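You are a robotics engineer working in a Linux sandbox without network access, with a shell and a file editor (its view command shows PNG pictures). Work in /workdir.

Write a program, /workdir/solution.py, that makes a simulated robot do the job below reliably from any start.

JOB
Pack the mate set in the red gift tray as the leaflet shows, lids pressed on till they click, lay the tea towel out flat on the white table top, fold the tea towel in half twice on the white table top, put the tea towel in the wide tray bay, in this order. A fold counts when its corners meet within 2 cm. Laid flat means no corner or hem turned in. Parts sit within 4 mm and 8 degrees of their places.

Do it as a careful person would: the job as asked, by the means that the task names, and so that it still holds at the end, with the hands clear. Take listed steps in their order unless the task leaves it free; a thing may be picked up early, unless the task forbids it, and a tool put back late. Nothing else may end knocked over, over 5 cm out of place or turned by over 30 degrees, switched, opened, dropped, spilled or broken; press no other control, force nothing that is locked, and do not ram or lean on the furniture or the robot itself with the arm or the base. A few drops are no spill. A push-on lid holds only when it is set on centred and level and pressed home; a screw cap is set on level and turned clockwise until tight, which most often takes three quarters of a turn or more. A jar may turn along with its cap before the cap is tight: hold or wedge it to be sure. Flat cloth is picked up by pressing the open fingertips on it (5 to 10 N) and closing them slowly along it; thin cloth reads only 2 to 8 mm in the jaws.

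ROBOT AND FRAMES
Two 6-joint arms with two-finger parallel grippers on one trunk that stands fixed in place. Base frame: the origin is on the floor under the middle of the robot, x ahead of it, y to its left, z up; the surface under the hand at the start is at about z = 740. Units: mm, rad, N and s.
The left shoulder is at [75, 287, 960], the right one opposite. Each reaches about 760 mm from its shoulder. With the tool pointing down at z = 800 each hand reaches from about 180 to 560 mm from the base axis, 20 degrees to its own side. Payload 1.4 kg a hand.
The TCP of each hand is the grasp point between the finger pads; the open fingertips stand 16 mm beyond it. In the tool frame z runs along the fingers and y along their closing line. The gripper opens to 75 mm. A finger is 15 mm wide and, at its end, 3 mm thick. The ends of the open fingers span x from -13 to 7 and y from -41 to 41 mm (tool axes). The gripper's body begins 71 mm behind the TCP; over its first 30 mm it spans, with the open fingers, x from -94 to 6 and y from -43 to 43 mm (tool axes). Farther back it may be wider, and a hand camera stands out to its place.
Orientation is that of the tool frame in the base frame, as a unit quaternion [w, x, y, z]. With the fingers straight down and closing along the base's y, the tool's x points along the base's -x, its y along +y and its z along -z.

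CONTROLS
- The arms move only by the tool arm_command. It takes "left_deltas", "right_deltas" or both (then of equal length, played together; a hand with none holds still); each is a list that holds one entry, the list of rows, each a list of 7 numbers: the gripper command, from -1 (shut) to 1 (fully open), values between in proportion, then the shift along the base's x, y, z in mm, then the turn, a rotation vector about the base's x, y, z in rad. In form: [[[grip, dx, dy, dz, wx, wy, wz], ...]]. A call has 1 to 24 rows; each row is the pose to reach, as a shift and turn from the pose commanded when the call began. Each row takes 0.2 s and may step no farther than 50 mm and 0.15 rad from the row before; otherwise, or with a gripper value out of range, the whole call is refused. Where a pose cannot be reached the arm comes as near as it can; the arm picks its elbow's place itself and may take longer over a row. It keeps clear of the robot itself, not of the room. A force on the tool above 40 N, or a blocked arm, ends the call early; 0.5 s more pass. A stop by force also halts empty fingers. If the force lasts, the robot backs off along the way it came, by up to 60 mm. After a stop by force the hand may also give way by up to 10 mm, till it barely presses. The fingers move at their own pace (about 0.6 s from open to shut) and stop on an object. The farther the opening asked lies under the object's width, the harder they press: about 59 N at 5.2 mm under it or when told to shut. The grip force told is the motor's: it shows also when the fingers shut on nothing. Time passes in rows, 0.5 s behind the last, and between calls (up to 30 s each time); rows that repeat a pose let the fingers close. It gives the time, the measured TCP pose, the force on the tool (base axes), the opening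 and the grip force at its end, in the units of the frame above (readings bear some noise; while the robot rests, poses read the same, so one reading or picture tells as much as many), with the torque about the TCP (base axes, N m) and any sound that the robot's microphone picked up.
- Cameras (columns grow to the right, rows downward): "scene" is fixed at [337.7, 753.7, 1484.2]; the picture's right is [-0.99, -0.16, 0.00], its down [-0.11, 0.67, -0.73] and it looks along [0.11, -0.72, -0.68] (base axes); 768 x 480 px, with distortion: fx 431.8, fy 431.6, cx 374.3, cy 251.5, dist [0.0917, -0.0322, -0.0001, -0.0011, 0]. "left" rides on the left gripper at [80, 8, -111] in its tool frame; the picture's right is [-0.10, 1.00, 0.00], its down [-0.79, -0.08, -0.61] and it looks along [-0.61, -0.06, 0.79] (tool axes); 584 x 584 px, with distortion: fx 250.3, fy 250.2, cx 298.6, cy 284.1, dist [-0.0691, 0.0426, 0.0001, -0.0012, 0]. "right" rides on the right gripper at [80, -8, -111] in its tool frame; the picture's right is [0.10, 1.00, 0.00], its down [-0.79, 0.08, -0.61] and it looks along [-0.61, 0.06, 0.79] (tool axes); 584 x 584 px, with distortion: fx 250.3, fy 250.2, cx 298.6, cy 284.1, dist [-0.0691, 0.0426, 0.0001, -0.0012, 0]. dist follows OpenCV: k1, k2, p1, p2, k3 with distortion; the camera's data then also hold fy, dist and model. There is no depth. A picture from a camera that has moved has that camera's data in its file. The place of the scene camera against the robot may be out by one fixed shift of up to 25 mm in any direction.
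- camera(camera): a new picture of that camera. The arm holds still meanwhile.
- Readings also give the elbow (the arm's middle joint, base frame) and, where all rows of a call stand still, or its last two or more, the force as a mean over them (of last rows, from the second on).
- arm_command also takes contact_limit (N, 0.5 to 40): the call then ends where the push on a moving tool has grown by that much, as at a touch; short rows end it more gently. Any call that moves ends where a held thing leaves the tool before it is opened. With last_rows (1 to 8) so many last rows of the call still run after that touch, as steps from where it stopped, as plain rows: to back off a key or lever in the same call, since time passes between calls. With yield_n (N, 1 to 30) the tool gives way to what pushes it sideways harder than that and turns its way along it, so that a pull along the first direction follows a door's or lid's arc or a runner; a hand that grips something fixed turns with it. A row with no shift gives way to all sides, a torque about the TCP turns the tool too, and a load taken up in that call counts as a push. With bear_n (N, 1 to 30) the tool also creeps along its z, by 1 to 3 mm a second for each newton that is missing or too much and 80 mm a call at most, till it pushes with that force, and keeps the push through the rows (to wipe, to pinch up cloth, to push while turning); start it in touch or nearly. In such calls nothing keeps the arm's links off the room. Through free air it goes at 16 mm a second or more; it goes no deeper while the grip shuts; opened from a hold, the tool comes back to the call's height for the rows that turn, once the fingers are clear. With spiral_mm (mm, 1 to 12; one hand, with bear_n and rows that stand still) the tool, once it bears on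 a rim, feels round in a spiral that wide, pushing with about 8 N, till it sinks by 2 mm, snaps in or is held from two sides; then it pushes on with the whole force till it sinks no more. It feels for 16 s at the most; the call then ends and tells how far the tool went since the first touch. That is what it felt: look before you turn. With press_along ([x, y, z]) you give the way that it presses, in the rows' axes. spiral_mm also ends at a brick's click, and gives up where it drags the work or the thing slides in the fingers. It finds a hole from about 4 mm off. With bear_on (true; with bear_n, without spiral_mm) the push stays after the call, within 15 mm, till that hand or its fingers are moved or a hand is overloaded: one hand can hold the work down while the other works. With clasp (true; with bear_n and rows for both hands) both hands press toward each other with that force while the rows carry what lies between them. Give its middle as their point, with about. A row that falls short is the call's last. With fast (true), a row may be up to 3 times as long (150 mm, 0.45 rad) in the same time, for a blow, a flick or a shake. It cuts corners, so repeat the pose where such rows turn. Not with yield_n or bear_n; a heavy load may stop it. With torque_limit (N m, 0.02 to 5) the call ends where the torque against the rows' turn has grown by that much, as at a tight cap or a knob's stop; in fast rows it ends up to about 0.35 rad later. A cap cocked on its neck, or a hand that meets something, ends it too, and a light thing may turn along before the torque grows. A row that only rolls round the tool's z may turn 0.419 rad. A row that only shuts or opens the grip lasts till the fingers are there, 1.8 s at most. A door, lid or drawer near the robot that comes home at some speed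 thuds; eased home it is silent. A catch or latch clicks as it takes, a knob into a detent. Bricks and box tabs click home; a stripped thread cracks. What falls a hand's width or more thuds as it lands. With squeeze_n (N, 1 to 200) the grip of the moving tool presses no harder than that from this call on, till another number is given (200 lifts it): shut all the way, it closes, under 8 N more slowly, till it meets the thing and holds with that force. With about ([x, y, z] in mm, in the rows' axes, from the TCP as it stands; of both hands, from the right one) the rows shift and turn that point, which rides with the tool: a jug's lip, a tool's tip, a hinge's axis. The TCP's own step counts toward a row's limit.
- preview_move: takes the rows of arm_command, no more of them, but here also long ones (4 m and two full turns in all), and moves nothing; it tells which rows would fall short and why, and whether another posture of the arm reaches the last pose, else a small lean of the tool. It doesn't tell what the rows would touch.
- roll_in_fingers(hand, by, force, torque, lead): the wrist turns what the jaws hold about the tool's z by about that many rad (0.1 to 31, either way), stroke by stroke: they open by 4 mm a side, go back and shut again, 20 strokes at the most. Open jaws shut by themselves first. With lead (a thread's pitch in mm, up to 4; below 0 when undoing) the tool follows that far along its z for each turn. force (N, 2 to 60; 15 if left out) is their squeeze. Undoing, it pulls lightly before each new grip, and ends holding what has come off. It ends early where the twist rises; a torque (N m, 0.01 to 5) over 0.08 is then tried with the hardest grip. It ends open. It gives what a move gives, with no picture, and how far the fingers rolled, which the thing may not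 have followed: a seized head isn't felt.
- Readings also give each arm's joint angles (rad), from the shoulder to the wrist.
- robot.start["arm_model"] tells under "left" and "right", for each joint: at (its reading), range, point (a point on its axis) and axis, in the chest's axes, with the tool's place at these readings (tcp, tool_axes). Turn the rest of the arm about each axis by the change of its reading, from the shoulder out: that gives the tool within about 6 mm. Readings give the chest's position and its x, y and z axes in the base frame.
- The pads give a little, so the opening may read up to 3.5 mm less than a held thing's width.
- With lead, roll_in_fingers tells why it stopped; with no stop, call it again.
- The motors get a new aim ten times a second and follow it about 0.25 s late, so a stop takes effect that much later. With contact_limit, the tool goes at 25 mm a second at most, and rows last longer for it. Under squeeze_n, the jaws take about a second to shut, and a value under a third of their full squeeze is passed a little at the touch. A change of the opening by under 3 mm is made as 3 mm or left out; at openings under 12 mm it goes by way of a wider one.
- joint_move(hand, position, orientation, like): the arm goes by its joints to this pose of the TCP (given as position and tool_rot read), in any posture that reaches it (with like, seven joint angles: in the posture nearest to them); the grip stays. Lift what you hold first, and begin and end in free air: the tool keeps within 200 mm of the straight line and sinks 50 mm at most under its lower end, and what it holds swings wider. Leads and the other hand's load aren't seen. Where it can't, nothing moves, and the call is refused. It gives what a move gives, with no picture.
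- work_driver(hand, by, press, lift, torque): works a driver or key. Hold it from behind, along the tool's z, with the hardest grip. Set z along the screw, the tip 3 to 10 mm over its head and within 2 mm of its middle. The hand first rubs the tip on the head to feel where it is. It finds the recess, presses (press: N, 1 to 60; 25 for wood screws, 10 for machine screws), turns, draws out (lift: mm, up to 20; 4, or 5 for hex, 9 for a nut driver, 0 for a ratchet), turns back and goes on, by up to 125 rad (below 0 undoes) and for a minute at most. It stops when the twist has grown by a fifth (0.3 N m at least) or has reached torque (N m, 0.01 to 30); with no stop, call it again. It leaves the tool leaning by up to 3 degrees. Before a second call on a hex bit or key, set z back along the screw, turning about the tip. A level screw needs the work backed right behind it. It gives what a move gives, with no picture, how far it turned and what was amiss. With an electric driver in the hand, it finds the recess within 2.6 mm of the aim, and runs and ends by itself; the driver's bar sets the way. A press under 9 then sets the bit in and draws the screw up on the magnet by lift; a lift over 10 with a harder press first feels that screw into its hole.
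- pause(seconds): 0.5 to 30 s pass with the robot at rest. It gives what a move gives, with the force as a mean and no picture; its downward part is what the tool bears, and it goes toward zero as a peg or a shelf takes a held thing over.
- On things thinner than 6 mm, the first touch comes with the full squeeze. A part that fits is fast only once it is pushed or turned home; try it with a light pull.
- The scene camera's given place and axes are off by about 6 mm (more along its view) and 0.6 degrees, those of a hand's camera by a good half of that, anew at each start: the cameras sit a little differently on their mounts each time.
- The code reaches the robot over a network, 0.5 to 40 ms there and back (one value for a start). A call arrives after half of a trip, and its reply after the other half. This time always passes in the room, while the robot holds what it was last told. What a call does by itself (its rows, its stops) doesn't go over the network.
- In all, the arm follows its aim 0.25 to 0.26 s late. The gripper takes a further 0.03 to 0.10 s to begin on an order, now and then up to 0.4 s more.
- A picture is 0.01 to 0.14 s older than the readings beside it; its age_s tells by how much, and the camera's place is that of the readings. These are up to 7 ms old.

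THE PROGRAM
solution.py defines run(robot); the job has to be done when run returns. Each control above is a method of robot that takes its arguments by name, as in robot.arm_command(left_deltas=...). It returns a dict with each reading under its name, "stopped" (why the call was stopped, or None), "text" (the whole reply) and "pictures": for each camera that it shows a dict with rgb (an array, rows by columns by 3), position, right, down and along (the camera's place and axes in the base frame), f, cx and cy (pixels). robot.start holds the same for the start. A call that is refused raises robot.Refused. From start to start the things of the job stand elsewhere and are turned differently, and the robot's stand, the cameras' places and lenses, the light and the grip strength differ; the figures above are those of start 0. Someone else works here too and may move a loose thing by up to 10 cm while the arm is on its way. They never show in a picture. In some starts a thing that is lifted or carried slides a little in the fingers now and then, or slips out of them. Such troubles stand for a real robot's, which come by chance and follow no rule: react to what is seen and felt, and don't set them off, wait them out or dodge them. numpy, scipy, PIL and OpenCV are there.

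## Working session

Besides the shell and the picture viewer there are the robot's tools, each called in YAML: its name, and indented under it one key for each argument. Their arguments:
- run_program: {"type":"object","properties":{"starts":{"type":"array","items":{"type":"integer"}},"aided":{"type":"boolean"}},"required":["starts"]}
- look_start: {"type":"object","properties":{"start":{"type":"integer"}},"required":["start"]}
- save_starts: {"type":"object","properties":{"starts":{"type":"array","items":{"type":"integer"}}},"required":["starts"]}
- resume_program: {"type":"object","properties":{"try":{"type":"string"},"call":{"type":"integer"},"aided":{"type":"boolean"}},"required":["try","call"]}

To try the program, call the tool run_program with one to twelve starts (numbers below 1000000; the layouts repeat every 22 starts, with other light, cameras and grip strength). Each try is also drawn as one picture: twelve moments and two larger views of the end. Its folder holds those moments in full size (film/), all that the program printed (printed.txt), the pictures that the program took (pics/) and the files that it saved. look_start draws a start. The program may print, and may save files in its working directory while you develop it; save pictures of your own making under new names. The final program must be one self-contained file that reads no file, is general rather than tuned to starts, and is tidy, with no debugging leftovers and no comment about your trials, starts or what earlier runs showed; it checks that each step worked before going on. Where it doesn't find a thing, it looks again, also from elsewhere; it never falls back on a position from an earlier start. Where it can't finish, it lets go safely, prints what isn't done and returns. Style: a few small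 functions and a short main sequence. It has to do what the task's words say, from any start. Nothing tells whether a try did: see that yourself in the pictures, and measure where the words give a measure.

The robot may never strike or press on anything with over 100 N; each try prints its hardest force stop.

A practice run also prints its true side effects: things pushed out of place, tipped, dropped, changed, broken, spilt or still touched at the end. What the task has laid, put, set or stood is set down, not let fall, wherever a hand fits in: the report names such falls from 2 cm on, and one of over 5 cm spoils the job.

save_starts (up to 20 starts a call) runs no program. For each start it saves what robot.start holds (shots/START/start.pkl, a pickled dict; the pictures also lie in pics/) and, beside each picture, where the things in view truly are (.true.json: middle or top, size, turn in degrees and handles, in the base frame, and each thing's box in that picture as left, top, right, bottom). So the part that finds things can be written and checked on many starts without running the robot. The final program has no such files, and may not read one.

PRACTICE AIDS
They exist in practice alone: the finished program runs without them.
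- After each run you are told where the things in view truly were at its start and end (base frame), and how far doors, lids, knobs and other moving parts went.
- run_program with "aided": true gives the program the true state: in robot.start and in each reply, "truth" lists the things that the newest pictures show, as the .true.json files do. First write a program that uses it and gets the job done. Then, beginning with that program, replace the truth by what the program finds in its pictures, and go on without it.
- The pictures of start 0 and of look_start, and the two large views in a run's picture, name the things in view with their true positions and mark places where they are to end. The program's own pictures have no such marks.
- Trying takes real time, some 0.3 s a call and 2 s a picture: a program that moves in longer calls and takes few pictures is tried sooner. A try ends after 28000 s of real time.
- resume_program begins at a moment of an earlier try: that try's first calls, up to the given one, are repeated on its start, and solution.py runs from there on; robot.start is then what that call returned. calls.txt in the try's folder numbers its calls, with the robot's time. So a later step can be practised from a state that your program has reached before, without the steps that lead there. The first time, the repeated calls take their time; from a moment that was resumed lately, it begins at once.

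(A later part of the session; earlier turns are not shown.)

```bash
cd /workdir; wc -l src/*.py | grep -v _v; cat src/fold.py
```

```text
   306 src/core.py
    65 src/debug.py
    29 src/exp.py
   290 src/fold.py
   411 src/hands.py
   210 src/hands_old.py
    33 src/main.py
   380 src/pack.py
   130 src/parts.py
    47 src/prim.py
    16 src/state.py
   163 src/towel.py
   127 src/tray.py
   138 src/vision.py
    52 src/x1.py
    67 src/x10.py
    45 src/x11.py
    24 src/x12.py
    39 src/x13.py
    23 src/x14.py
    28 src/x15.py
     6 src/x16.py
     8 src/x17.py
     6 src/x18.py
     4 src/x19.py
    70 src/x2.py
     4 src/x20.py
     8 src/x21.py
    27 src/x22.py
    35 src/x23.py
    24 src/x24.py
    27 src/x25.py
    37 src/x26.py
     6 src/x27.py
     5 src/x28.py
     6 src/x29.py
    18 src/x3.py
     3 src/x30.py
     6 src/x31.py
    18 src/x32.py
    15 src/x33.py
    17 src/x34.py
    14 src/x4.py
    67 src/x5.py
    65 src/x6.py
    43 src/x7.py
    46 src/x8.py
    29 src/x9.py
  9555 total


# ---------------------------------------------------------------- folding the towel

FOLD_WAY = [(485, 325, 60), (445, 315, 58), (400, 298, 55), (350, 270, 50), (315, 240, 45), (302, 205, 40), (308, 170, 35),
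            (335, 130, 22, 12), (358, 88, 12, 26)]
TURN_WAY = [(0.06, 55, 15), (0.2, 110, 0), (0.36, 165, -5), (0.5, 190, -10), (0.64, 165, -15), (0.8, 110, -25), (0.92, 62, -42),
            (0.98, 34, -52), (1, 22, -52)]
HALF_WIDTH = TOWEL[1] / 4  # of the folded towel
MEET = 19.0


def end_pose(point, inward):
    """An end of the folded towel: the middle of its hem, with x pointing inward at this heading."""
    return at(point, CLOTH), about(2, np.radians(inward))


def other_end(end):
    return joined(end, (np.array([TOWEL[0] + 5, 0, 0]), about(2, np.pi)))


def pitched(arm, point, frame, pitch, lean=0):
    """The hand's pose with its fingertips at a point, leaning outward and swung forward by as much of this pitch as it can."""
    frames = [about(0, -np.radians(lean * arm.side)) @ about(1, -np.radians(angle)) @ frame for angle in np.arange(pitch, -12, -4)]
    poses = [pose for pose in (tip_at(point, frame) for frame in frames) if arm.reaches(*pose, 0.03) and off_base(pose) > 8]
    return poses[0] if poses else reachable(arm, point, frames[0])


def carry(sides, frames, way, step, within=30):
    """Takes both hands side by side along a way of (x, height over the table, pitch, lean). An x may be told for each hand."""
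    travel({arm: [pitched(arm, np.array([x[arm] if isinstance(x, dict) else x, y, TABLE + z]), frames[arm], *angles) for x, z, *angles in way]
            for arm, y in sides.items()}, step, within)


def fold_over(bench, far_corners):
    """Lifts the towel by its far corners, lays its lower half down and draws the upper half over it. Returns its left end."""
    arms = [bench.right, bench.left]
    TAG[0] = 'T far'  #D
    yaws = take_edge(bench, [(point, toward(angle)) for point, angle in zip(far_corners, (-45, 45))])
    if None in yaws.values():
        raise Trouble("the towel's corners could not be pinched")
    frames = {arm: facing(yaws[arm], -np.degrees(np.arcsin(arm.frame[2, 0]))) for arm in arms}
    carry({arm: tips(arm)[1] for arm in arms}, frames, [({arm: min(tips(arm)[0], 515) for arm in arms}, 50, 18), (480, 130, 38)], 30, 40)
    sides = stretch(bench, {arm: about(1, -0.7) @ frames[arm] for arm in arms}, bench.tray_edge + 150)
    if not sides or sides[bench.left] - sides[bench.right] > DIAGONAL:
        raise Trouble("the towel is not held by its long edge")
    carry(sides, frames, [(440, 320, 55), *[(505, 375, 60)] * 3, (505, 345, 60), *FOLD_WAY, ({bench.right: 385, bench.left: 368}, 48, 6, 30)], 18)
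    TAG[0] = 'T fold1 aim'  #D
    right, left = (lower_hem(View(arm), tips(arm), arm.side) for arm in arms)
    say('RESULT hems', right and round(right), left and round(left), (corners()[:, :2] + bench.d[:2]).astype(int).tolist() if TRUTH else '')  #D
    right, left = right or (left or 420) + 26, left or (right or 446) - 26
    goals = {bench.right: right - 11, bench.left: left - 21}
    sides = {arm: y + 0.45 * (right - left - 5) for arm, y in sides.items()}
    carry(sides, frames, [({arm: x - 8 for arm, x in goals.items()}, 30, 5, 10), (goals, 12, 0, 0)], 12, 4)
    inward = heading(tips(bench.right) - tips(bench.left))
    end = end_pose(tips(bench.left) - 33 * toward(inward) - 70 * toward(inward + 90), inward)
    outward = sideways(arms)
    stroke(smooth_out(outward), outward)
    release(bench, *arms)
    park(bench.right)
    return end


def look_at_end(bench, arm, end, height=CLOTH + 6):
    """An end of the folded towel as the hand sees it from above, and the picture."""
    for above, inside in ((210, 20), (270, 60)):
        view = look_down(bench, arm, placed(end, [inside, 0, 0]), facing(0), above)
        if seen := end_near(view, end, height):
            return seen, view
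    raise Trouble("the folded towel is not where it should be")


def stacked_corners(view, end, side):
    """The top corner at one side of an end and the corner under it; nothing if the top corner does not lie open."""
    top = corner_near(corners_in(view), placed(end, [0, side * HALF_WIDTH, 0]), 60)
    return [top.point, corner_under(view, top)] if top and top.openness > TURNED else []


def first_fold(bench, far_corners):
    """Folds the towel lengthwise, again if the corners do not meet. Returns its left end and how far the lower layer sticks out there."""
    for _ in range(3):
        end, seen = fold_over(bench, far_corners), []
        TAG[0] = 'T fold1 check'  #D
        for side, guess in ((-1, other_end(end)), (1, end)):
            end, view = look_at_end(bench, bench.left, guess)
            seen += [pair] if (pair := stacked_corners(view, end, side)) else []
        say('RESULT fold1', [pdist(pair).round().tolist() for pair in seen], pairs())  #D
        miss = max((length(top - under) for top, under in seen), default=np.inf)
        if miss < 17 or len(seen) < 2 or bench.late:
            break
        far_corners = [top for top, _ in seen]
    if miss > MEET:
        bench.doubt("the corners of the first fold do not meet")
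    return end, sum((top - under) @ end[1][:, 0] for top, under in seen)


def shove(arm, end, press, goal, gap=70, push=3):
    """Presses the open fingertips on a spot of the folded towel and slides its end to a goal. Returns where the end should then be."""
    swing, shift = wrap(heading(goal[1][:, 0]) - heading(end[1][:, 0])), placed(goal, press) - placed(end, press)
    arm.gap, spot = gap, {arm: pinch_pose(arm, placed(end, press), -swing * 2 / 3, 0)}
    travel(hover(spot, [80, 32]), 40, 8)
    play(hover(spot, [18, 10, 6, 6, 6]), pushes=[0, 0, 1, push, push])
    start, frame = tips(arm), arm.frame
    for attempt in range(3):
        miss = at(start + shift - tips(arm), 0)
        if attempt and length(miss) < 3.5:
            break
        shares = np.r_[np.linspace(0, 1, 2 + int(max(length(miss) / 18, abs(swing) / 6 * (attempt == 0))))[1:], 1, 1]
        play({arm: [reachable(arm, at(tips(arm) + share * (miss + (4 + 3 * attempt) * unit(miss)), start[2]),
                              about(2, np.radians(swing * max(share, attempt > 0))) @ frame) for share in shares]}, pushes=push)
        say('shove', shift, round(swing), 'miss', tips(arm) - start - shift, round(wrap(yaw_of(arm.frame) - yaw_of(frame) - swing)))  #D
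    turned = about(2, np.radians(yaw_of(arm.frame) - yaw_of(frame)))
    end = joined((at(tips(arm) - turned @ start, 0), turned), end)
    ease(arm)
    raise_hands([arm])
    return end


def slide_out(bench, end):
    """Slides the folded towel until its left end overhangs the table a little. Returns that end."""
    for attempt in range(5):
        TAG[0] = 'T slide'  #D
        end, view = look_at_end(bench, bench.left, end)
        bench.table_edge = bench.table_edge or table_edge(view, end[0] + [0, 130, 0], 170)
        hem = np.array([end[0][0] if attempt else 305, bench.table_edge + 22, CLOTH])
        way = hem[1] - end[0][1]
        say('RESULT edge', round(bench.table_edge - bench.tray_edge, 1), 'way', round(way), pairs())  #D
        if -5 < way < 5 + attempt or attempt == 4:
            return end
        goal = end_pose(hem + [0, way / 40, 0], heading(other_end(end)[0] + [0, way, 0] - hem))
        end = shove(bench.left, end, [100 if way > 0 else 365, 0, 0], goal)


def slant(lean, tilt, yaw):
    """Fingers that lean across their jaws, tips toward the robot's right."""
    return about(2, np.radians(yaw)) @ about(0, -np.radians(lean)) @ facing(0, tilt)


def grip_overhang(bench, hem, yaw, low):
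    """Grips all layers of an edge that overhangs the table, one finger coming from this far below.

    Returns the grip's depth and the hand's tilt, or None."""
    def rows(way):
        return {arm: [tip_at(at(hem + out * toward(yaw + 90), TABLE + z) - gap / 2 * frame[:, 1], frame) for out, z, gap in way]}

    arm, depth = bench.left, np.clip(hem[1] - bench.table_edge - 4, 12, 20)
    options = sorted(product((35, 30), range(4, 41, 3)), key=lambda pair: pair[1] - 2 * pair[0])
    lean, tilt = next((pair for pair in options if arm.reaches(*tip_at(at(hem - [0, 10, 0], TABLE + 40), slant(*pair, yaw)), 0.03)), options[-1])
    arm.gap, frame = 75, slant(lean, tilt, yaw)
    travel(rows([(22, 70, 75), (22, 10 - low, 75), (10, -low, 75)]), 30, 5)
    travel(rows([(-depth, -low, 75)]), 10, 4)
    TAG[0] = 'T under'; View(arm)  #D
    way = np.c_[-depth - np.array([0, 0, 0, 1, 3, 5, 6, 6, 6, 6]), [*np.linspace(7 - low, 16, 6), 16, 16, 16, 16], [66, 56, 46, 36, 26, 14, 0, 0, 0, 0]]
    play(rows(way), {arm: way[:, 2]})
    say('RESULT held', arm.opening, lean, tilt, 'depth', round(depth), 'yaw', round(yaw)); TAG[0] = 'T held'; View(arm)  #D
    if has_cloth(arm):
        return depth + 6, tilt
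    arm.gap = 75
    travel({arm: [arm.pose()] * 3 + rows([(22, 0, 75), (22, 70, 75)])[arm]}, 15, 20)
    return None


def draw_out(arm, outward):
    """Opens a hand that leans on an edge of the towel, and draws its lower finger out from under it."""
    point, upper = tips(arm), arm.frame[:, 1] * np.sign(arm.frame[2, 1])
    way = [(13, 0, 0), (22, 4, 0), (28, 14, 0), (28, 26, 2), (28, 38, 10), (28, 46, 30)]
    play({arm: [tip_at(point + gap / 2 * upper + out * outward + z * UP, arm.frame) for gap, out, z in way]}, {arm: [gap for gap, *_ in way]})
    raise_hands([arm])


def second_fold(bench, left_end, excess):
    """Takes the left end where it overhangs the table and turns it over onto the right end. Returns that end."""
    arm = bench.left
    for _ in range(3):
        left_end = slide_out(bench, left_end)
        TAG[0] = 'T aim'  #D
        end, view = look_at_end(bench, arm, other_end(left_end))
        if grip := grip_overhang(bench, left_end[0], heading(left_end[1][:, 0]) + 90, 27):
            turn_over(arm, left_end, end, grip[0] + 0.8 * excess, grip[1])
            return check_packet(bench, end, stacked_corners(view, end, -1))
    raise Trouble("the towel's end could not be gripped")


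def turn_over(arm, held_end, end, depth, tilt):
    """Takes the held end of the towel in an arc onto its other end, and lets it go."""
    yaws = heading(held_end[1][:, 0]) + 90, heading(end[1][:, 0]) - 90
    start, goal = tips(arm), placed(end, [depth - 13, 0, 0])
    way = [tip_at(at(start + share * (goal - start), TABLE + z), slant(lean, tilt, yaws[0] + share * (yaws[1] - yaws[0]))) for share, z, lean in TURN_WAY]
    travel({arm: way[:7]}, 20, 30)
    TAG[0] = 'T arc low'; View(arm)  #D
    travel({arm: way[7:]}, 12, 4)
    TAG[0] = 'T arc laid'; View(arm); say('RESULT laid2', pairs())  #D
    if not has_cloth(arm):
        raise Trouble("the towel slipped")
    draw_out(arm, -end[1][:, 0])


def check_packet(bench, end, lower):
    """Checks that the packet's upper corners lie on the lower ones, and sweeps them open if they are turned in. Returns its end."""
    for attempt in range(2):
        TAG[0] = 'T fold2 done'  #D
        seen, view = look_at_end(bench, bench.left, end)
        upper = stacked_corners(view, seen, -1)
        say('RESULT fold2', [pair and pdist(pair).max().round() for pair in (lower, upper, lower + upper if upper else [])], pairs(), TRUTH and TRUTH['tea towel']['top_z'])  #D
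        if attempt or upper:
            break
        sweep_open(bench.left, joined(end, ([0, -HALF_WIDTH, 0], np.eye(3))), (100, 57), 21)
    if not upper or max(length(upper[0] - point) for point in upper + lower) > MEET:
        bench.doubt("the corners of the second fold do not meet")
    return seen


# ---------------------------------------------------------------- the folded towel's way into the bay

PACKET_MIDDLE = np.array([113.0, 0, 0])
FLIP_WAY = (10, 55, 28), (50, 115, 15), (120, 160, 0), (210, 175, -10), (300, 165, -20), (380, 130, -25), (460, 95, -25)
RIM_WAY = (-130, 85), (-50, 100), (20, 105), (95, 90), (165, 65)


def take_packet(bench, end):
    """Slides the packet until its crease overhangs the table, and grips it there. Returns the hand's tilt."""
    for attempt in range(8):
        crease = placed(end, 2 * PACKET_MIDDLE)
        way = bench.table_edge + 27 - crease[1]
        say('RESULT crease', 'way', round(way), round(heading(end[1][:, 0])), pairs())  #D
        if abs(way) > 5 + attempt:
            end = shove(bench.left, end, PACKET_MIDDLE, end_pose(end[0] + [0, way, 0], 90), push=5)
        elif grip := grip_overhang(bench, crease, heading(end[1][:, 0]) - 90, 21):
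            return grip[1]
        TAG[0] = 'T turned'  #D
        end, _ = look_at_end(bench, bench.left, end)
    raise Trouble("the folded towel's crease could not be gripped")


def trail_over_rim(bench, tilt):
    """Turns the packet over by its crease and trails it into the bay until only its hems lie on the rim. Returns its end."""
    def pose(point, lean):
        options = sorted(product(range(-30, 90, 3), range(tilt, -1, -4)), key=lambda pair: abs(pair[0] - lean) - 3 * pair[1])
        poses = [tip_at(point, slant(*pair, heading(bench.tray[1][:, 0]))) for pair in options]
        return next((pose for pose in poses if arm.reaches(*pose, 0.05) and off_base(pose) > 20), None) or reachable(arm, point, poses[0][1])

    arm, start, x = bench.left, tips(bench.left), np.clip(330 - bench.tray[0][0], -20, 20)
    way = [pose(at(start - [0, back, 0], TABLE + z * V['high']), lean) for back, z, lean in FLIP_WAY]
    travel({arm: way[:4]}, 20, 30); scene('flip1')  #D
    travel({arm: way[4:6]}, 20, 30); scene('flip2'); way = way[6:]  #D
    travel({arm: way + [pose(placed(bench.tray, [x, TRAY_HALF[1] - inside, z]), -15) for inside, z in RIM_WAY[:2]]}, 20, 30)
    TAG[0] = 'T carried'; scene('carried'); say('RESULT carried', pairs())  #D
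    if not has_cloth(arm):
        raise Trouble("the towel slipped")
    travel({arm: [pose(placed(bench.tray, [x, TRAY_HALF[1] - inside, z]), 0) for inside, z in RIM_WAY[2:]]}, 15, 10)
    TAG[0] = 'T on rim'; scene('rim'); say('RESULT on rim', pairs(), tips(arm) - bench.tray[0], arm.frame[:, 2])  #D
    point = tips(arm)
    fingers({arm: 40}, 5)
    travel({arm: [pose(point + [0, back, z], 0) for back, z in ((10, 15), (40, 60), (150, 120))]}, 15, 30)
    scene('free')  #D
    park(arm)
    return end_pose(placed(bench.tray, [x, TRAY_HALF[1] + 25, 0]), heading(-bench.tray[1][:, 1]))


def draw_into_bay(bench, end):
    """Slides the packet off the rim and turns it, so that it lies lengthwise in the middle of the bay."""
    arm, goal = bench.right, joined(bench.tray, (at(BAY, 2) - PACKET_MIDDLE, np.eye(3)))
    for attempt in range(5):
        TAG[0] = 'T bay look'  #D
        end, view = look_at_end(bench, arm, end, CLOTH + (10 if attempt else 28))
        miss, swing = placed(end, PACKET_MIDDLE) - placed(goal, PACKET_MIDDLE), wrap(heading(goal[1][:, 0]) - heading(end[1][:, 0]))
        say('RESULT bay', miss[:2], round(swing), [pdist(p).round() for p in [stacked_corners(view, end, 1)] if p], pairs(), TRUTH and TRUTH['tea towel']['top_z'])  #D
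        if length(miss) < 14 + 2 * attempt and abs(swing) < 8:
            TRUTH and say('RESULT place', (corners() + bench.d - placed(bench.tray, BAY)).astype(int).tolist()); scene('place')  #D
            return
        end = shove(arm, end, PACKET_MIDDLE + [np.clip(miss[1] - 40, 0, 60), 0, 0], goal, gap=56, push=4)
    raise Trouble("the towel does not lie in the bay")


def pack_towel(bench):
    """Spreads, folds and packs the towel, and begins again if a step fails."""
    for attempt in range(20):
        try:
            far_corners = [corner.point for corner in spread(bench, heaped=not attempt and not V.get('again'))[2:]]
            end = second_fold(bench, *first_fold(bench, far_corners))
            with suppress(Trouble):
                bench.find_tray_again()
            park(bench.right, 600)
            return draw_into_bay(bench, trail_over_rim(bench, take_packet(bench, end)))
        except Trouble as trouble:
            say('RESULT trouble', trouble)  #D
            release(bench, bench.right, bench.left)
            if bench.late:
                raise
    raise Trouble("the towel is not packed")
```

```bash
cd /workdir; cat src/core.py; cat src/main.py; cat src/debug.py; cat src/x34.py
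```

```text
"""Packs the mate set in the gift tray, then spreads, folds and packs the tea towel."""
from collections import namedtuple
from contextlib import suppress
from itertools import product

import cv2
import numpy as np
from scipy.cluster.hierarchy import fclusterdata
from scipy.interpolate import CubicSpline
from scipy.ndimage import map_coordinates
from scipy.optimize import least_squares
from scipy.spatial.distance import cdist, pdist
from scipy.spatial.transform import Rotation

TABLE = 740.0
UP = np.array([0.0, 0.0, 1.0])
DOWN = np.diag([-1.0, 1.0, -1.0])


class Trouble(Exception):
    """A step could not be done."""


# ---------------------------------------------------------------- geometry

def turn(rotvec):
    return cv2.Rodrigues(np.asarray(rotvec, float))[0]


def turn_vector(matrix):
    return Rotation.from_matrix(matrix).as_rotvec()


def about(axis, angle):
    return turn(np.eye(3)[axis] * angle)


def unit(v):
    v = np.asarray(v, float)
    return v / (np.linalg.norm(v, axis=-1, keepdims=True) + 1e-9)


def length(v):
    return np.linalg.norm(v, axis=-1)


def at(point, z):
    return np.array([point[0], point[1], z], float)


def heading(v):
    return np.degrees(np.arctan2(v[1], v[0]))


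def toward(degrees):
    return np.array([np.cos(np.radians(degrees)), np.sin(np.radians(degrees)), 0.0])


def wrap(degrees, period=360):
    return (degrees + period / 2) % period - period / 2


def placed(pose, points):
    """Points of a thing's own frame, for the thing at this pose. A pose is a point and a frame."""
    return pose[0] + np.asarray(points, float) @ pose[1].T


def joined(first, second):
    return placed(first, second[0]), first[1] @ second[1]


def undone(pose):
    return -pose[0] @ pose[1], pose[1].T


def camera_pose(picture):
    left, _, right = np.linalg.svd(np.transpose([picture["right"], picture["down"], picture["along"]]))
    return np.array(picture["position"], float), left @ right


def facing(yaw, tilt=0.0):
    """Fingers down, camera looking toward `yaw`, fingertips swung forward by `tilt` degrees."""
    return about(2, np.radians(yaw)) @ about(1, -np.radians(tilt)) @ DOWN


# ---------------------------------------------------------------- arms

JOINT_LOW = np.array([-2.4, -1.35, 0.62, -1.45, -1.4, -1.96])
JOINT_HIGH = np.array([2.4, 1.95, 2.75, 1.45, 1.4, 1.96])
STIFFNESS = np.array([50.0, 75, 80, 10, 5, 5]) * 1000  # N mm per rad
LEANS = sorted(product(range(-48, 100, 3), range(-30, 31, 10), range(-90, 91, 15)), key=lambda angles: np.abs(angles) @ [1, 1.4, 2.5])
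HAND_BALLS = np.array([(x, side * y, z, radius) for side in (1, -1) for x, y, z, radius in (
    (4, 35, 12, 4), (-4, 35, 12, 4), (2, 37, -3, 4), (-14, 37, -3, 4), (0, 40, -22, 7), (-26, 40, -22, 7),
    (-4, 46, -42, 10), (-38, 46, -42, 10), (-58, 52, -54, 12), (-82, 56, -64, 14), (-10, 30, -84, 17), (-45, 30, -84, 17),
    (-80, 30, -84, 17), (-20, 50, -115, 25), (-70, 50, -115, 25), (80, 14, -120, 28), (35, 0, -125, 25), (60, 0, -70, 6), (42, 0, -35, 6))])


def forward(q):
    """Pose of the TCP, from the foot of the arm, at the joint angles q."""
    frame = about(2, q[0])
    point = frame @ [20, 0, 0]
    for angle, link in ((q[1], [0, 0, 264]), (q[2] - np.pi / 2, [245, 0, 60]), (q[3] - np.pi / 2, [0, 0, -74])):
        frame = frame @ about(1, angle)
        point = point + frame @ link
    frame = frame @ about(0, q[4]) @ about(2, -q[5])
    return point + frame @ [-44, 0, -166], frame @ DOWN


def inverse(point, frame):
    """Joint angles for a pose of the TCP; beyond its reach the arm is taken as stretched."""
    wrist = point - frame @ [44, 0, 166]
    swing = np.arctan2(wrist[1], wrist[0])
    local = about(2, -swing) @ frame
    pitch = np.arctan2(local[0, 2], -local[2, 2])
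    out = np.hypot(wrist[0], wrist[1]) - 20 - 74 * np.sin(pitch)
    up = wrist[2] + 74 * np.cos(pitch)
    upper, fore = 264, np.hypot(245, 60)
    bend = np.arccos(np.clip((out ** 2 + up ** 2 - upper ** 2 - fore ** 2) / (2 * upper * fore), -1, 1))
    shoulder = np.arctan2(out, up) - np.arctan2(fore * np.sin(bend), upper + fore * np.cos(bend))
    elbow = bend + np.arctan2(60, 245)
    return np.array([swing, shoulder, elbow, np.pi - pitch - shoulder - elbow,
                     np.arcsin(np.clip(local[1, 2], -1, 1)), np.arctan2(local[1, 0], local[1, 1])])


def friction(q):
    """How far each joint stays behind its command."""
    return np.radians([0.22, max(0.52, 0.0018 * (length(forward(q)[0][:2]) - 40)), 0.48, 0.43, 0.33, 0.33])


def give(q):
    """How far each joint gives way to a push of 1 N from below."""
    return np.array([forward(q + step)[0][2] - forward(q)[0][2] for step in np.eye(6) * 0.001]) * 1000 / STIFFNESS


def off_base(pose):
    """How far the hand stays from the robot's base plate, which overhangs the table."""
    x, y, z = placed(pose, HAND_BALLS[:, :3]).T
    return (length(np.maximum(np.c_[x - 163, np.abs(y) - 475, np.abs(z - 877) - 42], 0)) - HAND_BALLS[:, 3]).min()


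class Arm:
    """One arm. Its poses are true ones: the readings, corrected by what its camera has seen."""

    def __init__(self, robot, name):
        self.robot, self.name = robot, name
        self.side = 1 if name == "left" else -1
        self.foot = np.array([60.0, 300.0 * self.side, 960.0])
        self.errors = np.zeros(12)  # joint offsets, shift of the foot, turn of the camera
        self.lens_shift = np.zeros(3)
        self.white = np.full(3, 190.0)
        self.lag = self.lead = self.strain = np.zeros(6)
        self.clicks = 0
        self.read(robot.start)
        self.gap = self.opening
        self.mount = joined(undone(self.pose()), camera_pose(robot.start["pictures"][name]))

    def read(self, reply):
        w, x, y, z = reply[self.name + "_tool_rot"]
        self.q = inverse(reply[self.name + "_position"] - self.foot, Rotation.from_quat([x, y, z, w]).as_matrix())
        self.opening, self.grip = reply[self.name + "_opening"], reply[self.name + "_grasp_force"]
        self.time = reply["time_s"]
        self.force = np.array(reply[self.name + "_wrist_force"], float)  #D

    def pose(self, q=None, errors=None):
        errors = self.errors if errors is None else errors
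        point, frame = forward((self.q if q is None else q) + errors[:6])
        return point + self.foot + errors[6:9], frame

    def eye(self, q=None, errors=None):
        """The true pose of the hand's camera."""
        errors = self.errors if errors is None else errors
        return joined(self.pose(q, errors), (self.mount[0] + self.lens_shift, self.mount[1] @ turn(errors[9:])))

    @property
    def point(self):
        return self.pose()[0]

    @property
    def frame(self):
        return self.pose()[1]

    def joints(self, point, frame):
        return inverse(point - self.foot - self.errors[6:9], frame) - self.errors[:6]

    def reaches(self, point, frame, margin=0.0):
        q = self.joints(point, frame)
        return bool(np.all(q > JOINT_LOW + margin) and np.all(q < JOINT_HIGH - margin))

    def bearing(self, point):
        return heading(np.asarray(point)[:2] - self.foot[:2])

    def leaned(self, point, frame):
        """The frame, swung outward, sideways or round just far enough for the arm to reach the point."""
        axes = np.radians([toward(self.bearing(point) - 90), toward(self.bearing(point))])
        for least, (*lean, spin) in product((0, -15), LEANS):
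            swung = turn(lean @ axes) @ about(2, np.radians(spin)) @ frame
            if self.reaches(point, swung) and off_base((point, swung)) > least:
                return swung
        raise Trouble(f"the {self.name} hand cannot reach {np.round(point)}")

    def commands(self, poses, pushes):
        """Joint angles to command for these true poses and downward pushes, each joint led by its friction."""
        q, lag, result = self.q + self.strain, self.lag - self.strain, []
        for pose, push in zip(poses, pushes):
            goal = self.joints(*pose)
            self.strain = -push * give(goal) if push else np.zeros(6)
            lag = np.clip(lag + 8 * (goal + self.strain - q), -friction(goal), friction(goal))
            q = goal + self.strain
            result.append(q + lag)
        self.lead = lag
        return result

    def follow(self, reply, command, touching):
        """Takes in a reply and keeps track of how far the command leads each joint."""
        self.read(reply)
        self.clicks += "snap" in reply["text"]
        self.lag, band = command - self.q, friction(self.q)
        if reply["stopped"] or f"{self.name} hand out of reach" in reply["text"] or not touching:
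            self.lag = np.where(np.abs(self.lead) > 0.95 * band, self.lead, np.clip(self.lag, -band, band))
            self.strain = np.zeros(6)


def tip_at(point, frame):
    """The hand's pose with its fingertips at this point."""
    return point - frame @ [7 * np.clip(-12 * frame[2, 0], -1, 1), 0, 16], frame


def tips(arm):
    return 2 * arm.point - tip_at(arm.point, arm.frame)[0]


def between(start, end, share):
    """The pose that lies this share of the way from one pose to another."""
    return (start[0] + (end[0] - start[0]) * share,
            turn(turn_vector(end[1] @ start[1].T) * share) @ start[1])


def in_rows(paths, step):
    """Cuts paths of equally many poses into rows that are no longer than `step`."""
    here = {arm: arm.pose() for arm in paths}
    rows = {arm: [] for arm in paths}
    for index in range(len(next(iter(paths.values())))):
        count = max(max(length(path[index][0] - here[arm][0]) / step,
                        length(turn_vector(path[index][1] @ here[arm][1].T)) / 0.1) for arm, path in paths.items())
        count = max(1, int(np.ceil(count)))
        for arm, path in paths.items():
            for k in range(1, count + 1):
                point, frame = between(here[arm], path[index], k / count)
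                rows[arm].append((point, frame if arm.reaches(point, frame, -0.05) else arm.leaned(point, frame)))
            here[arm] = path[index]
    return rows


def play(rows, gaps=None, pushes=None, **options):
    """Sends rows of true poses, optionally with finger gaps and downward pushes, in as many calls as it takes."""
    count = len(next(iter(rows.values())))
    touching, pushes = pushes is not None, np.zeros(count) + (0 if pushes is None else pushes)
    for first in range(0, count, 24):
        deltas, last = {}, {}
        for arm, poses in rows.items():
            origin = previous = forward(arm.q + arm.lag)
            deltas[arm.name + "_deltas"] = [lines := []]
            for k, command in enumerate(arm.commands(poses[first:first + 24], pushes[first:])):
                pose = forward(command)
                size = max(length(pose[0] - previous[0]) / 49, length(turn_vector(pose[1] @ previous[1].T)) / 0.145)
                previous = pose = between(previous, pose, 1 / max(size / (3 if options.get("fast") else 1), 1))
                arm.gap = gaps[arm][first + k] if gaps and arm in gaps else arm.gap
                lines.append([float(v) for v in (np.clip(arm.gap / 37.5 - 1, -1, 1), *(pose[0] - origin[0]),
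                                                 *turn_vector(pose[1] @ origin[1].T))])
            last[arm] = inverse(*previous)
        reply = arm.robot.arm_command(**deltas, **options)
        for arm in rows:
            arm.follow(reply, last[arm], touching)
        note(reply, rows, first, options)  #D
        if reply["stopped"]:
            break
    return reply


def travel(paths, step=35.0, within=8.0, **options):
    """Moves one or both hands along their paths, and makes up for a miss at the end."""
    for _ in range(4):
        reply = play({arm: rows + rows[-1:] for arm, rows in in_rows(paths, step).items()}, **options)
        paths = {arm: path[-1:] for arm, path in paths.items()}
        if reply["stopped"] or all(length(arm.point - path[0][0]) < within for arm, path in paths.items()):
            break
    return reply


def move(arm, point, frame=None, **options):
    return travel({arm: [(np.asarray(point, float), arm.frame if frame is None else frame)]}, **options)


def fingers(gaps, rows=3, **options):
    """Takes the fingers of one or both hands to these gaps while the hands hold still."""
    return play({arm: [arm.pose()] * (rows + 1) for arm in gaps},
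                {arm: [*np.linspace(arm.gap, gap, rows + 1)[1:], gap] for arm, gap in gaps.items()}, **options)


def ease(*arms):
    """Takes the push off hands that press on something."""
    return play({arm: [arm.pose()] * 4 for arm in arms}, pushes=0)


def park(arm, out=500):
    move(arm, np.array([330, out * arm.side, 990.0]), facing((out - 400) / 7 * arm.side, 5), step=45, within=50)


# ---------------------------------------------------------------- the job

def set_up(robot):
    """Learns the errors of both arms from the tray, and does it again if the tray was moved meanwhile."""
    left, right = Arm(robot, "left"), Arm(robot, "right")
    for _ in range(3):
        tray = calibrate(right)
        park(right, 600)
        calibrate(left, tray)
        park(left)
        seen = find_tray(look_from(right, tray[0] + [-70, 0, 250], 0, 0), tray[0])
        if seen and length((seen[0] - tray[0])[:2]) < 15:
            return Bench(left, right, tray)
    raise Trouble("the tray is not found")


def run(robot):
    try:
        bench = set_up(robot)
    except Trouble as trouble:
        print(f"Nothing is done: {trouble}.")
        return
    begin(bench)  #D
    for step in (pack_set, pack_towel):
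        try:
            step(bench)
        except (Trouble, robot.Refused) as trouble:
            say('RESULT NOT DONE', trouble)  #D
            print(f"Not done: {trouble}.")
    park(bench.left)
    park(bench.right)


import pickle, time, traceback
np.set_printoptions(precision=1, suppress=True, linewidth=200)
LOG = open("log.txt", "w")
PICS = []
FITS = []
SCORE = [0, 0]
TRUTH = {}
T0 = time.time()
def say(*a):
    print(*a, file=LOG, flush=True)
def note(reply, rows, first, options):
    for arm, poses in rows.items():
        p, R = poses[min(first + 23, len(poses) - 1)]
        say(f"  t{reply['time_s']:.1f} r{time.time()-T0:.0f} {arm.name[0]} n{len(poses)}", p, 'e', arm.point - p, np.degrees(turn_vector(arm.frame @ R.T)), 'F', arm.force, 'op', arm.opening, options or '', reply['stopped'] or '')
    extra = [l for l in reply['text'].split('\n') if not l.startswith(('left_', 'right_', 'chest', 'time_s')) and 'joints allow' not in l]
    extra = [l[:110] for l in extra if 'stops so far' not in l]
    if extra: say('    >>', extra)
TAG = ['']
def keep(reply, name, arm=None, tag=''):
    tag = tag or TAG[0]; del FITS[:]
    p = reply['pictures'][name]
    for t in reply.get('truth') or []: TRUTH[t['name']] = t
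    PICS.append(dict(cam=name, tag=tag, taken=reply.get('taken'), pic={k: (cv2.imencode('.png', np.array(p[k]))[1] if k == 'rgb' else p[k]) for k in p.keys()}, truth=reply.get('truth'),
        arm=arm and {k: v for k, v in arm.__dict__.items() if k != 'robot'}))
    t = TRUTH.get('tea towel')
    say('PIC', len(PICS) - 1, name, tag, *((np.array(t['own_corners']).astype(int).tolist(), t['lies_open'], t['top_z']) if t and (tag.startswith('T') or name == 'scene') else ()))
def shot(robot, name, arm=None, tag='T'):
    keep(robot.camera(camera=name), name, arm, tag)
def corners():
    return np.array(TRUTH['tea towel']['own_corners'])
main = run
def run(robot):
    ROBOT.append(robot); TAG[0] = "cal"
    try:
        main(robot)
    except Exception:
        say(traceback.format_exc()); print(traceback.format_exc()[-150:])
    pickle.dump(PICS, open('log.pkl', 'wb'))
NAMES = {("tin", "green"): "green yerba tin", ("tin", "pink"): "pink sugar tin", ("tin", "orange"): "orange coffee tin", ("cup", "cup"): "wooden mate cup",
         ("lid", "green"): "green tin lid", ("lid", "pink"): "pink tin lid", ("lid", "orange"): "orange tin lid", "straw": "steel drinking straw"}
def true_miss(key):
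    if NAMES[key] not in TRUTH: return ''
    t, tr = TRUTH[NAMES[key]], TRUTH['red gift tray']
    P = at(tr['centre'], 740), about(2, np.radians(wrap(tr['yaw'], 90)))
    goal = STRAW_SEAT[0] if key == 'straw' else at(RINGS[key[1]], SEAT_HEIGHTS[key[0]] + HEIGHTS[key[0]] / 2)
    return f"TRUE {placed(P, goal) - t['centre']} tilt {t['tilt']} tray {tr['centre'][:2]} {tr['yaw']}"
SCENES = np.array([[338, 754, 1484], [236, 1400, 1979], [-519, 797, 2226], [156, -425, 1776], [208, -835, 1928], [-326, 812, 2268], [331, 1068, 1771], [42, -158, 2112], [104, 756, 1421], [116, 385, 1684], [344, 506, 1565], [246, 730, 1453], [-216, 669, 1892], [68, 250, 2211], [-287, 766, 2322], [-362, -1708, 2275], [163, 761, 1502], [169, -710, 1705], [14, 1080, 1592], [42, -868, 2013], [-100, -1410, 1892], [262, -1164, 1674], [230, 790, 1944], [-216, 1721, 2261], [68, 263, 1856], [169, -256, 1815], [301, -577, 1696], [211, -574, 1701], [310, 1028, 1818], [230, -591, 1612], [183, -901, 1413], [209, 607, 1507], [78, 858, 1632], [-60, 1000, 2182], [78, -877, 1955], [-503, 854, 2146], [-17, 392, 1730], [175, 710, 1536], [-796, -2533, 1814], [73, 913, 1107], [-88, -741, 2011], [-191, -1916, 2148], [206, 157, 1855], [47, -1097, 2282], [-57, -688, 2006], [210, 1340, 2052], [246, -659, 1699], [191, -666, 1669], [353, -789, 1476], [-367, 724, 2296], [272, 831, 1495], [-453, -2289, 2268], [206, 153, 1881], [137, -459, 1795], [84, 983, 2102], [209, 525, 1655], [-234, 802, 2319], [-367, 854, 2232], [-368, 715, 2312], [57, 17, 1876], [10, 113, 1872], [201, 18, 1944], [58, -972, 1889], [110, -1232, 1633], [-57, -74, 2174], [-540, -2348, 2329], [331, 800, 1409], [212, 870, 1959], [181, -193, 1905], [202, -807, 1555], [218, -547, 1707], [-649, -985, 1921], [406, 788, 1561], [222, 624, 1503], [67, -1156, 1634],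 [295, 513, 1618], [383, 639, 1395], [201, -73, 1840], [209, 781, 1435], [124, 96, 1889]])
ROBOT = []
def start_no():
    return int(length(SCENES - ROBOT[0].start['pictures']['scene']['position']).argmin())
def scene(tag):
    shot(ROBOT[0], 'scene', None, tag)
BENCH = []
V = {}
def begin(b):
    BENCH.append(b); TAG[0] = 'survey'
    if TRUTH: b.d = b.tray[0] - at(TRUTH['red gift tray']['centre'], TABLE)
def corners_truth():
    if 'tea towel' not in TRUTH: return ''
    c = corners(); return (pdist(c[:, :2]) - pdist([[0, 0], [465, 0], [465, 349], [0, 349]])).round().astype(int).tolist(), (c[:, 2] - 741).astype(int).tolist(), TRUTH['tea towel']['lies_open'], TRUTH['tea towel']['top_z']
def pairs():
    if 'tea towel' not in TRUTH: return ''
    c = corners(); return ' '.join(f"{i}{j}:{(c[i] - c[j]).astype(int).tolist()}" for i, j in ((0, 3), (1, 2), (3, 2))).replace(', ', ',') + f' max {pdist(c).max():.0f}'
PATIENCE = 5000
STOP = 560
MEET = 40
class Stop(Exception): pass
_note = note
def note(reply, *a):
    _note(reply, *a)
    if reply['time_s'] > STOP: raise Stop()
_towel_view = towel_view
def pack_set(b):
    V['high'] = 1.2 if start_no() % 2 else 1.0
def towel_view(b, *a):
    view = _towel_view(b, *a)
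    for name, r, h in (('green tin lid', 48, 22), ('green yerba tin', 48, 58)):
        if name in TRUTH:
            view.hide(np.array([TRUTH[name]['centre'] + b.d + [x, y, z] for x in (-r, r) for y in (-r, r) for z in (-h, h)]))
    return view
```

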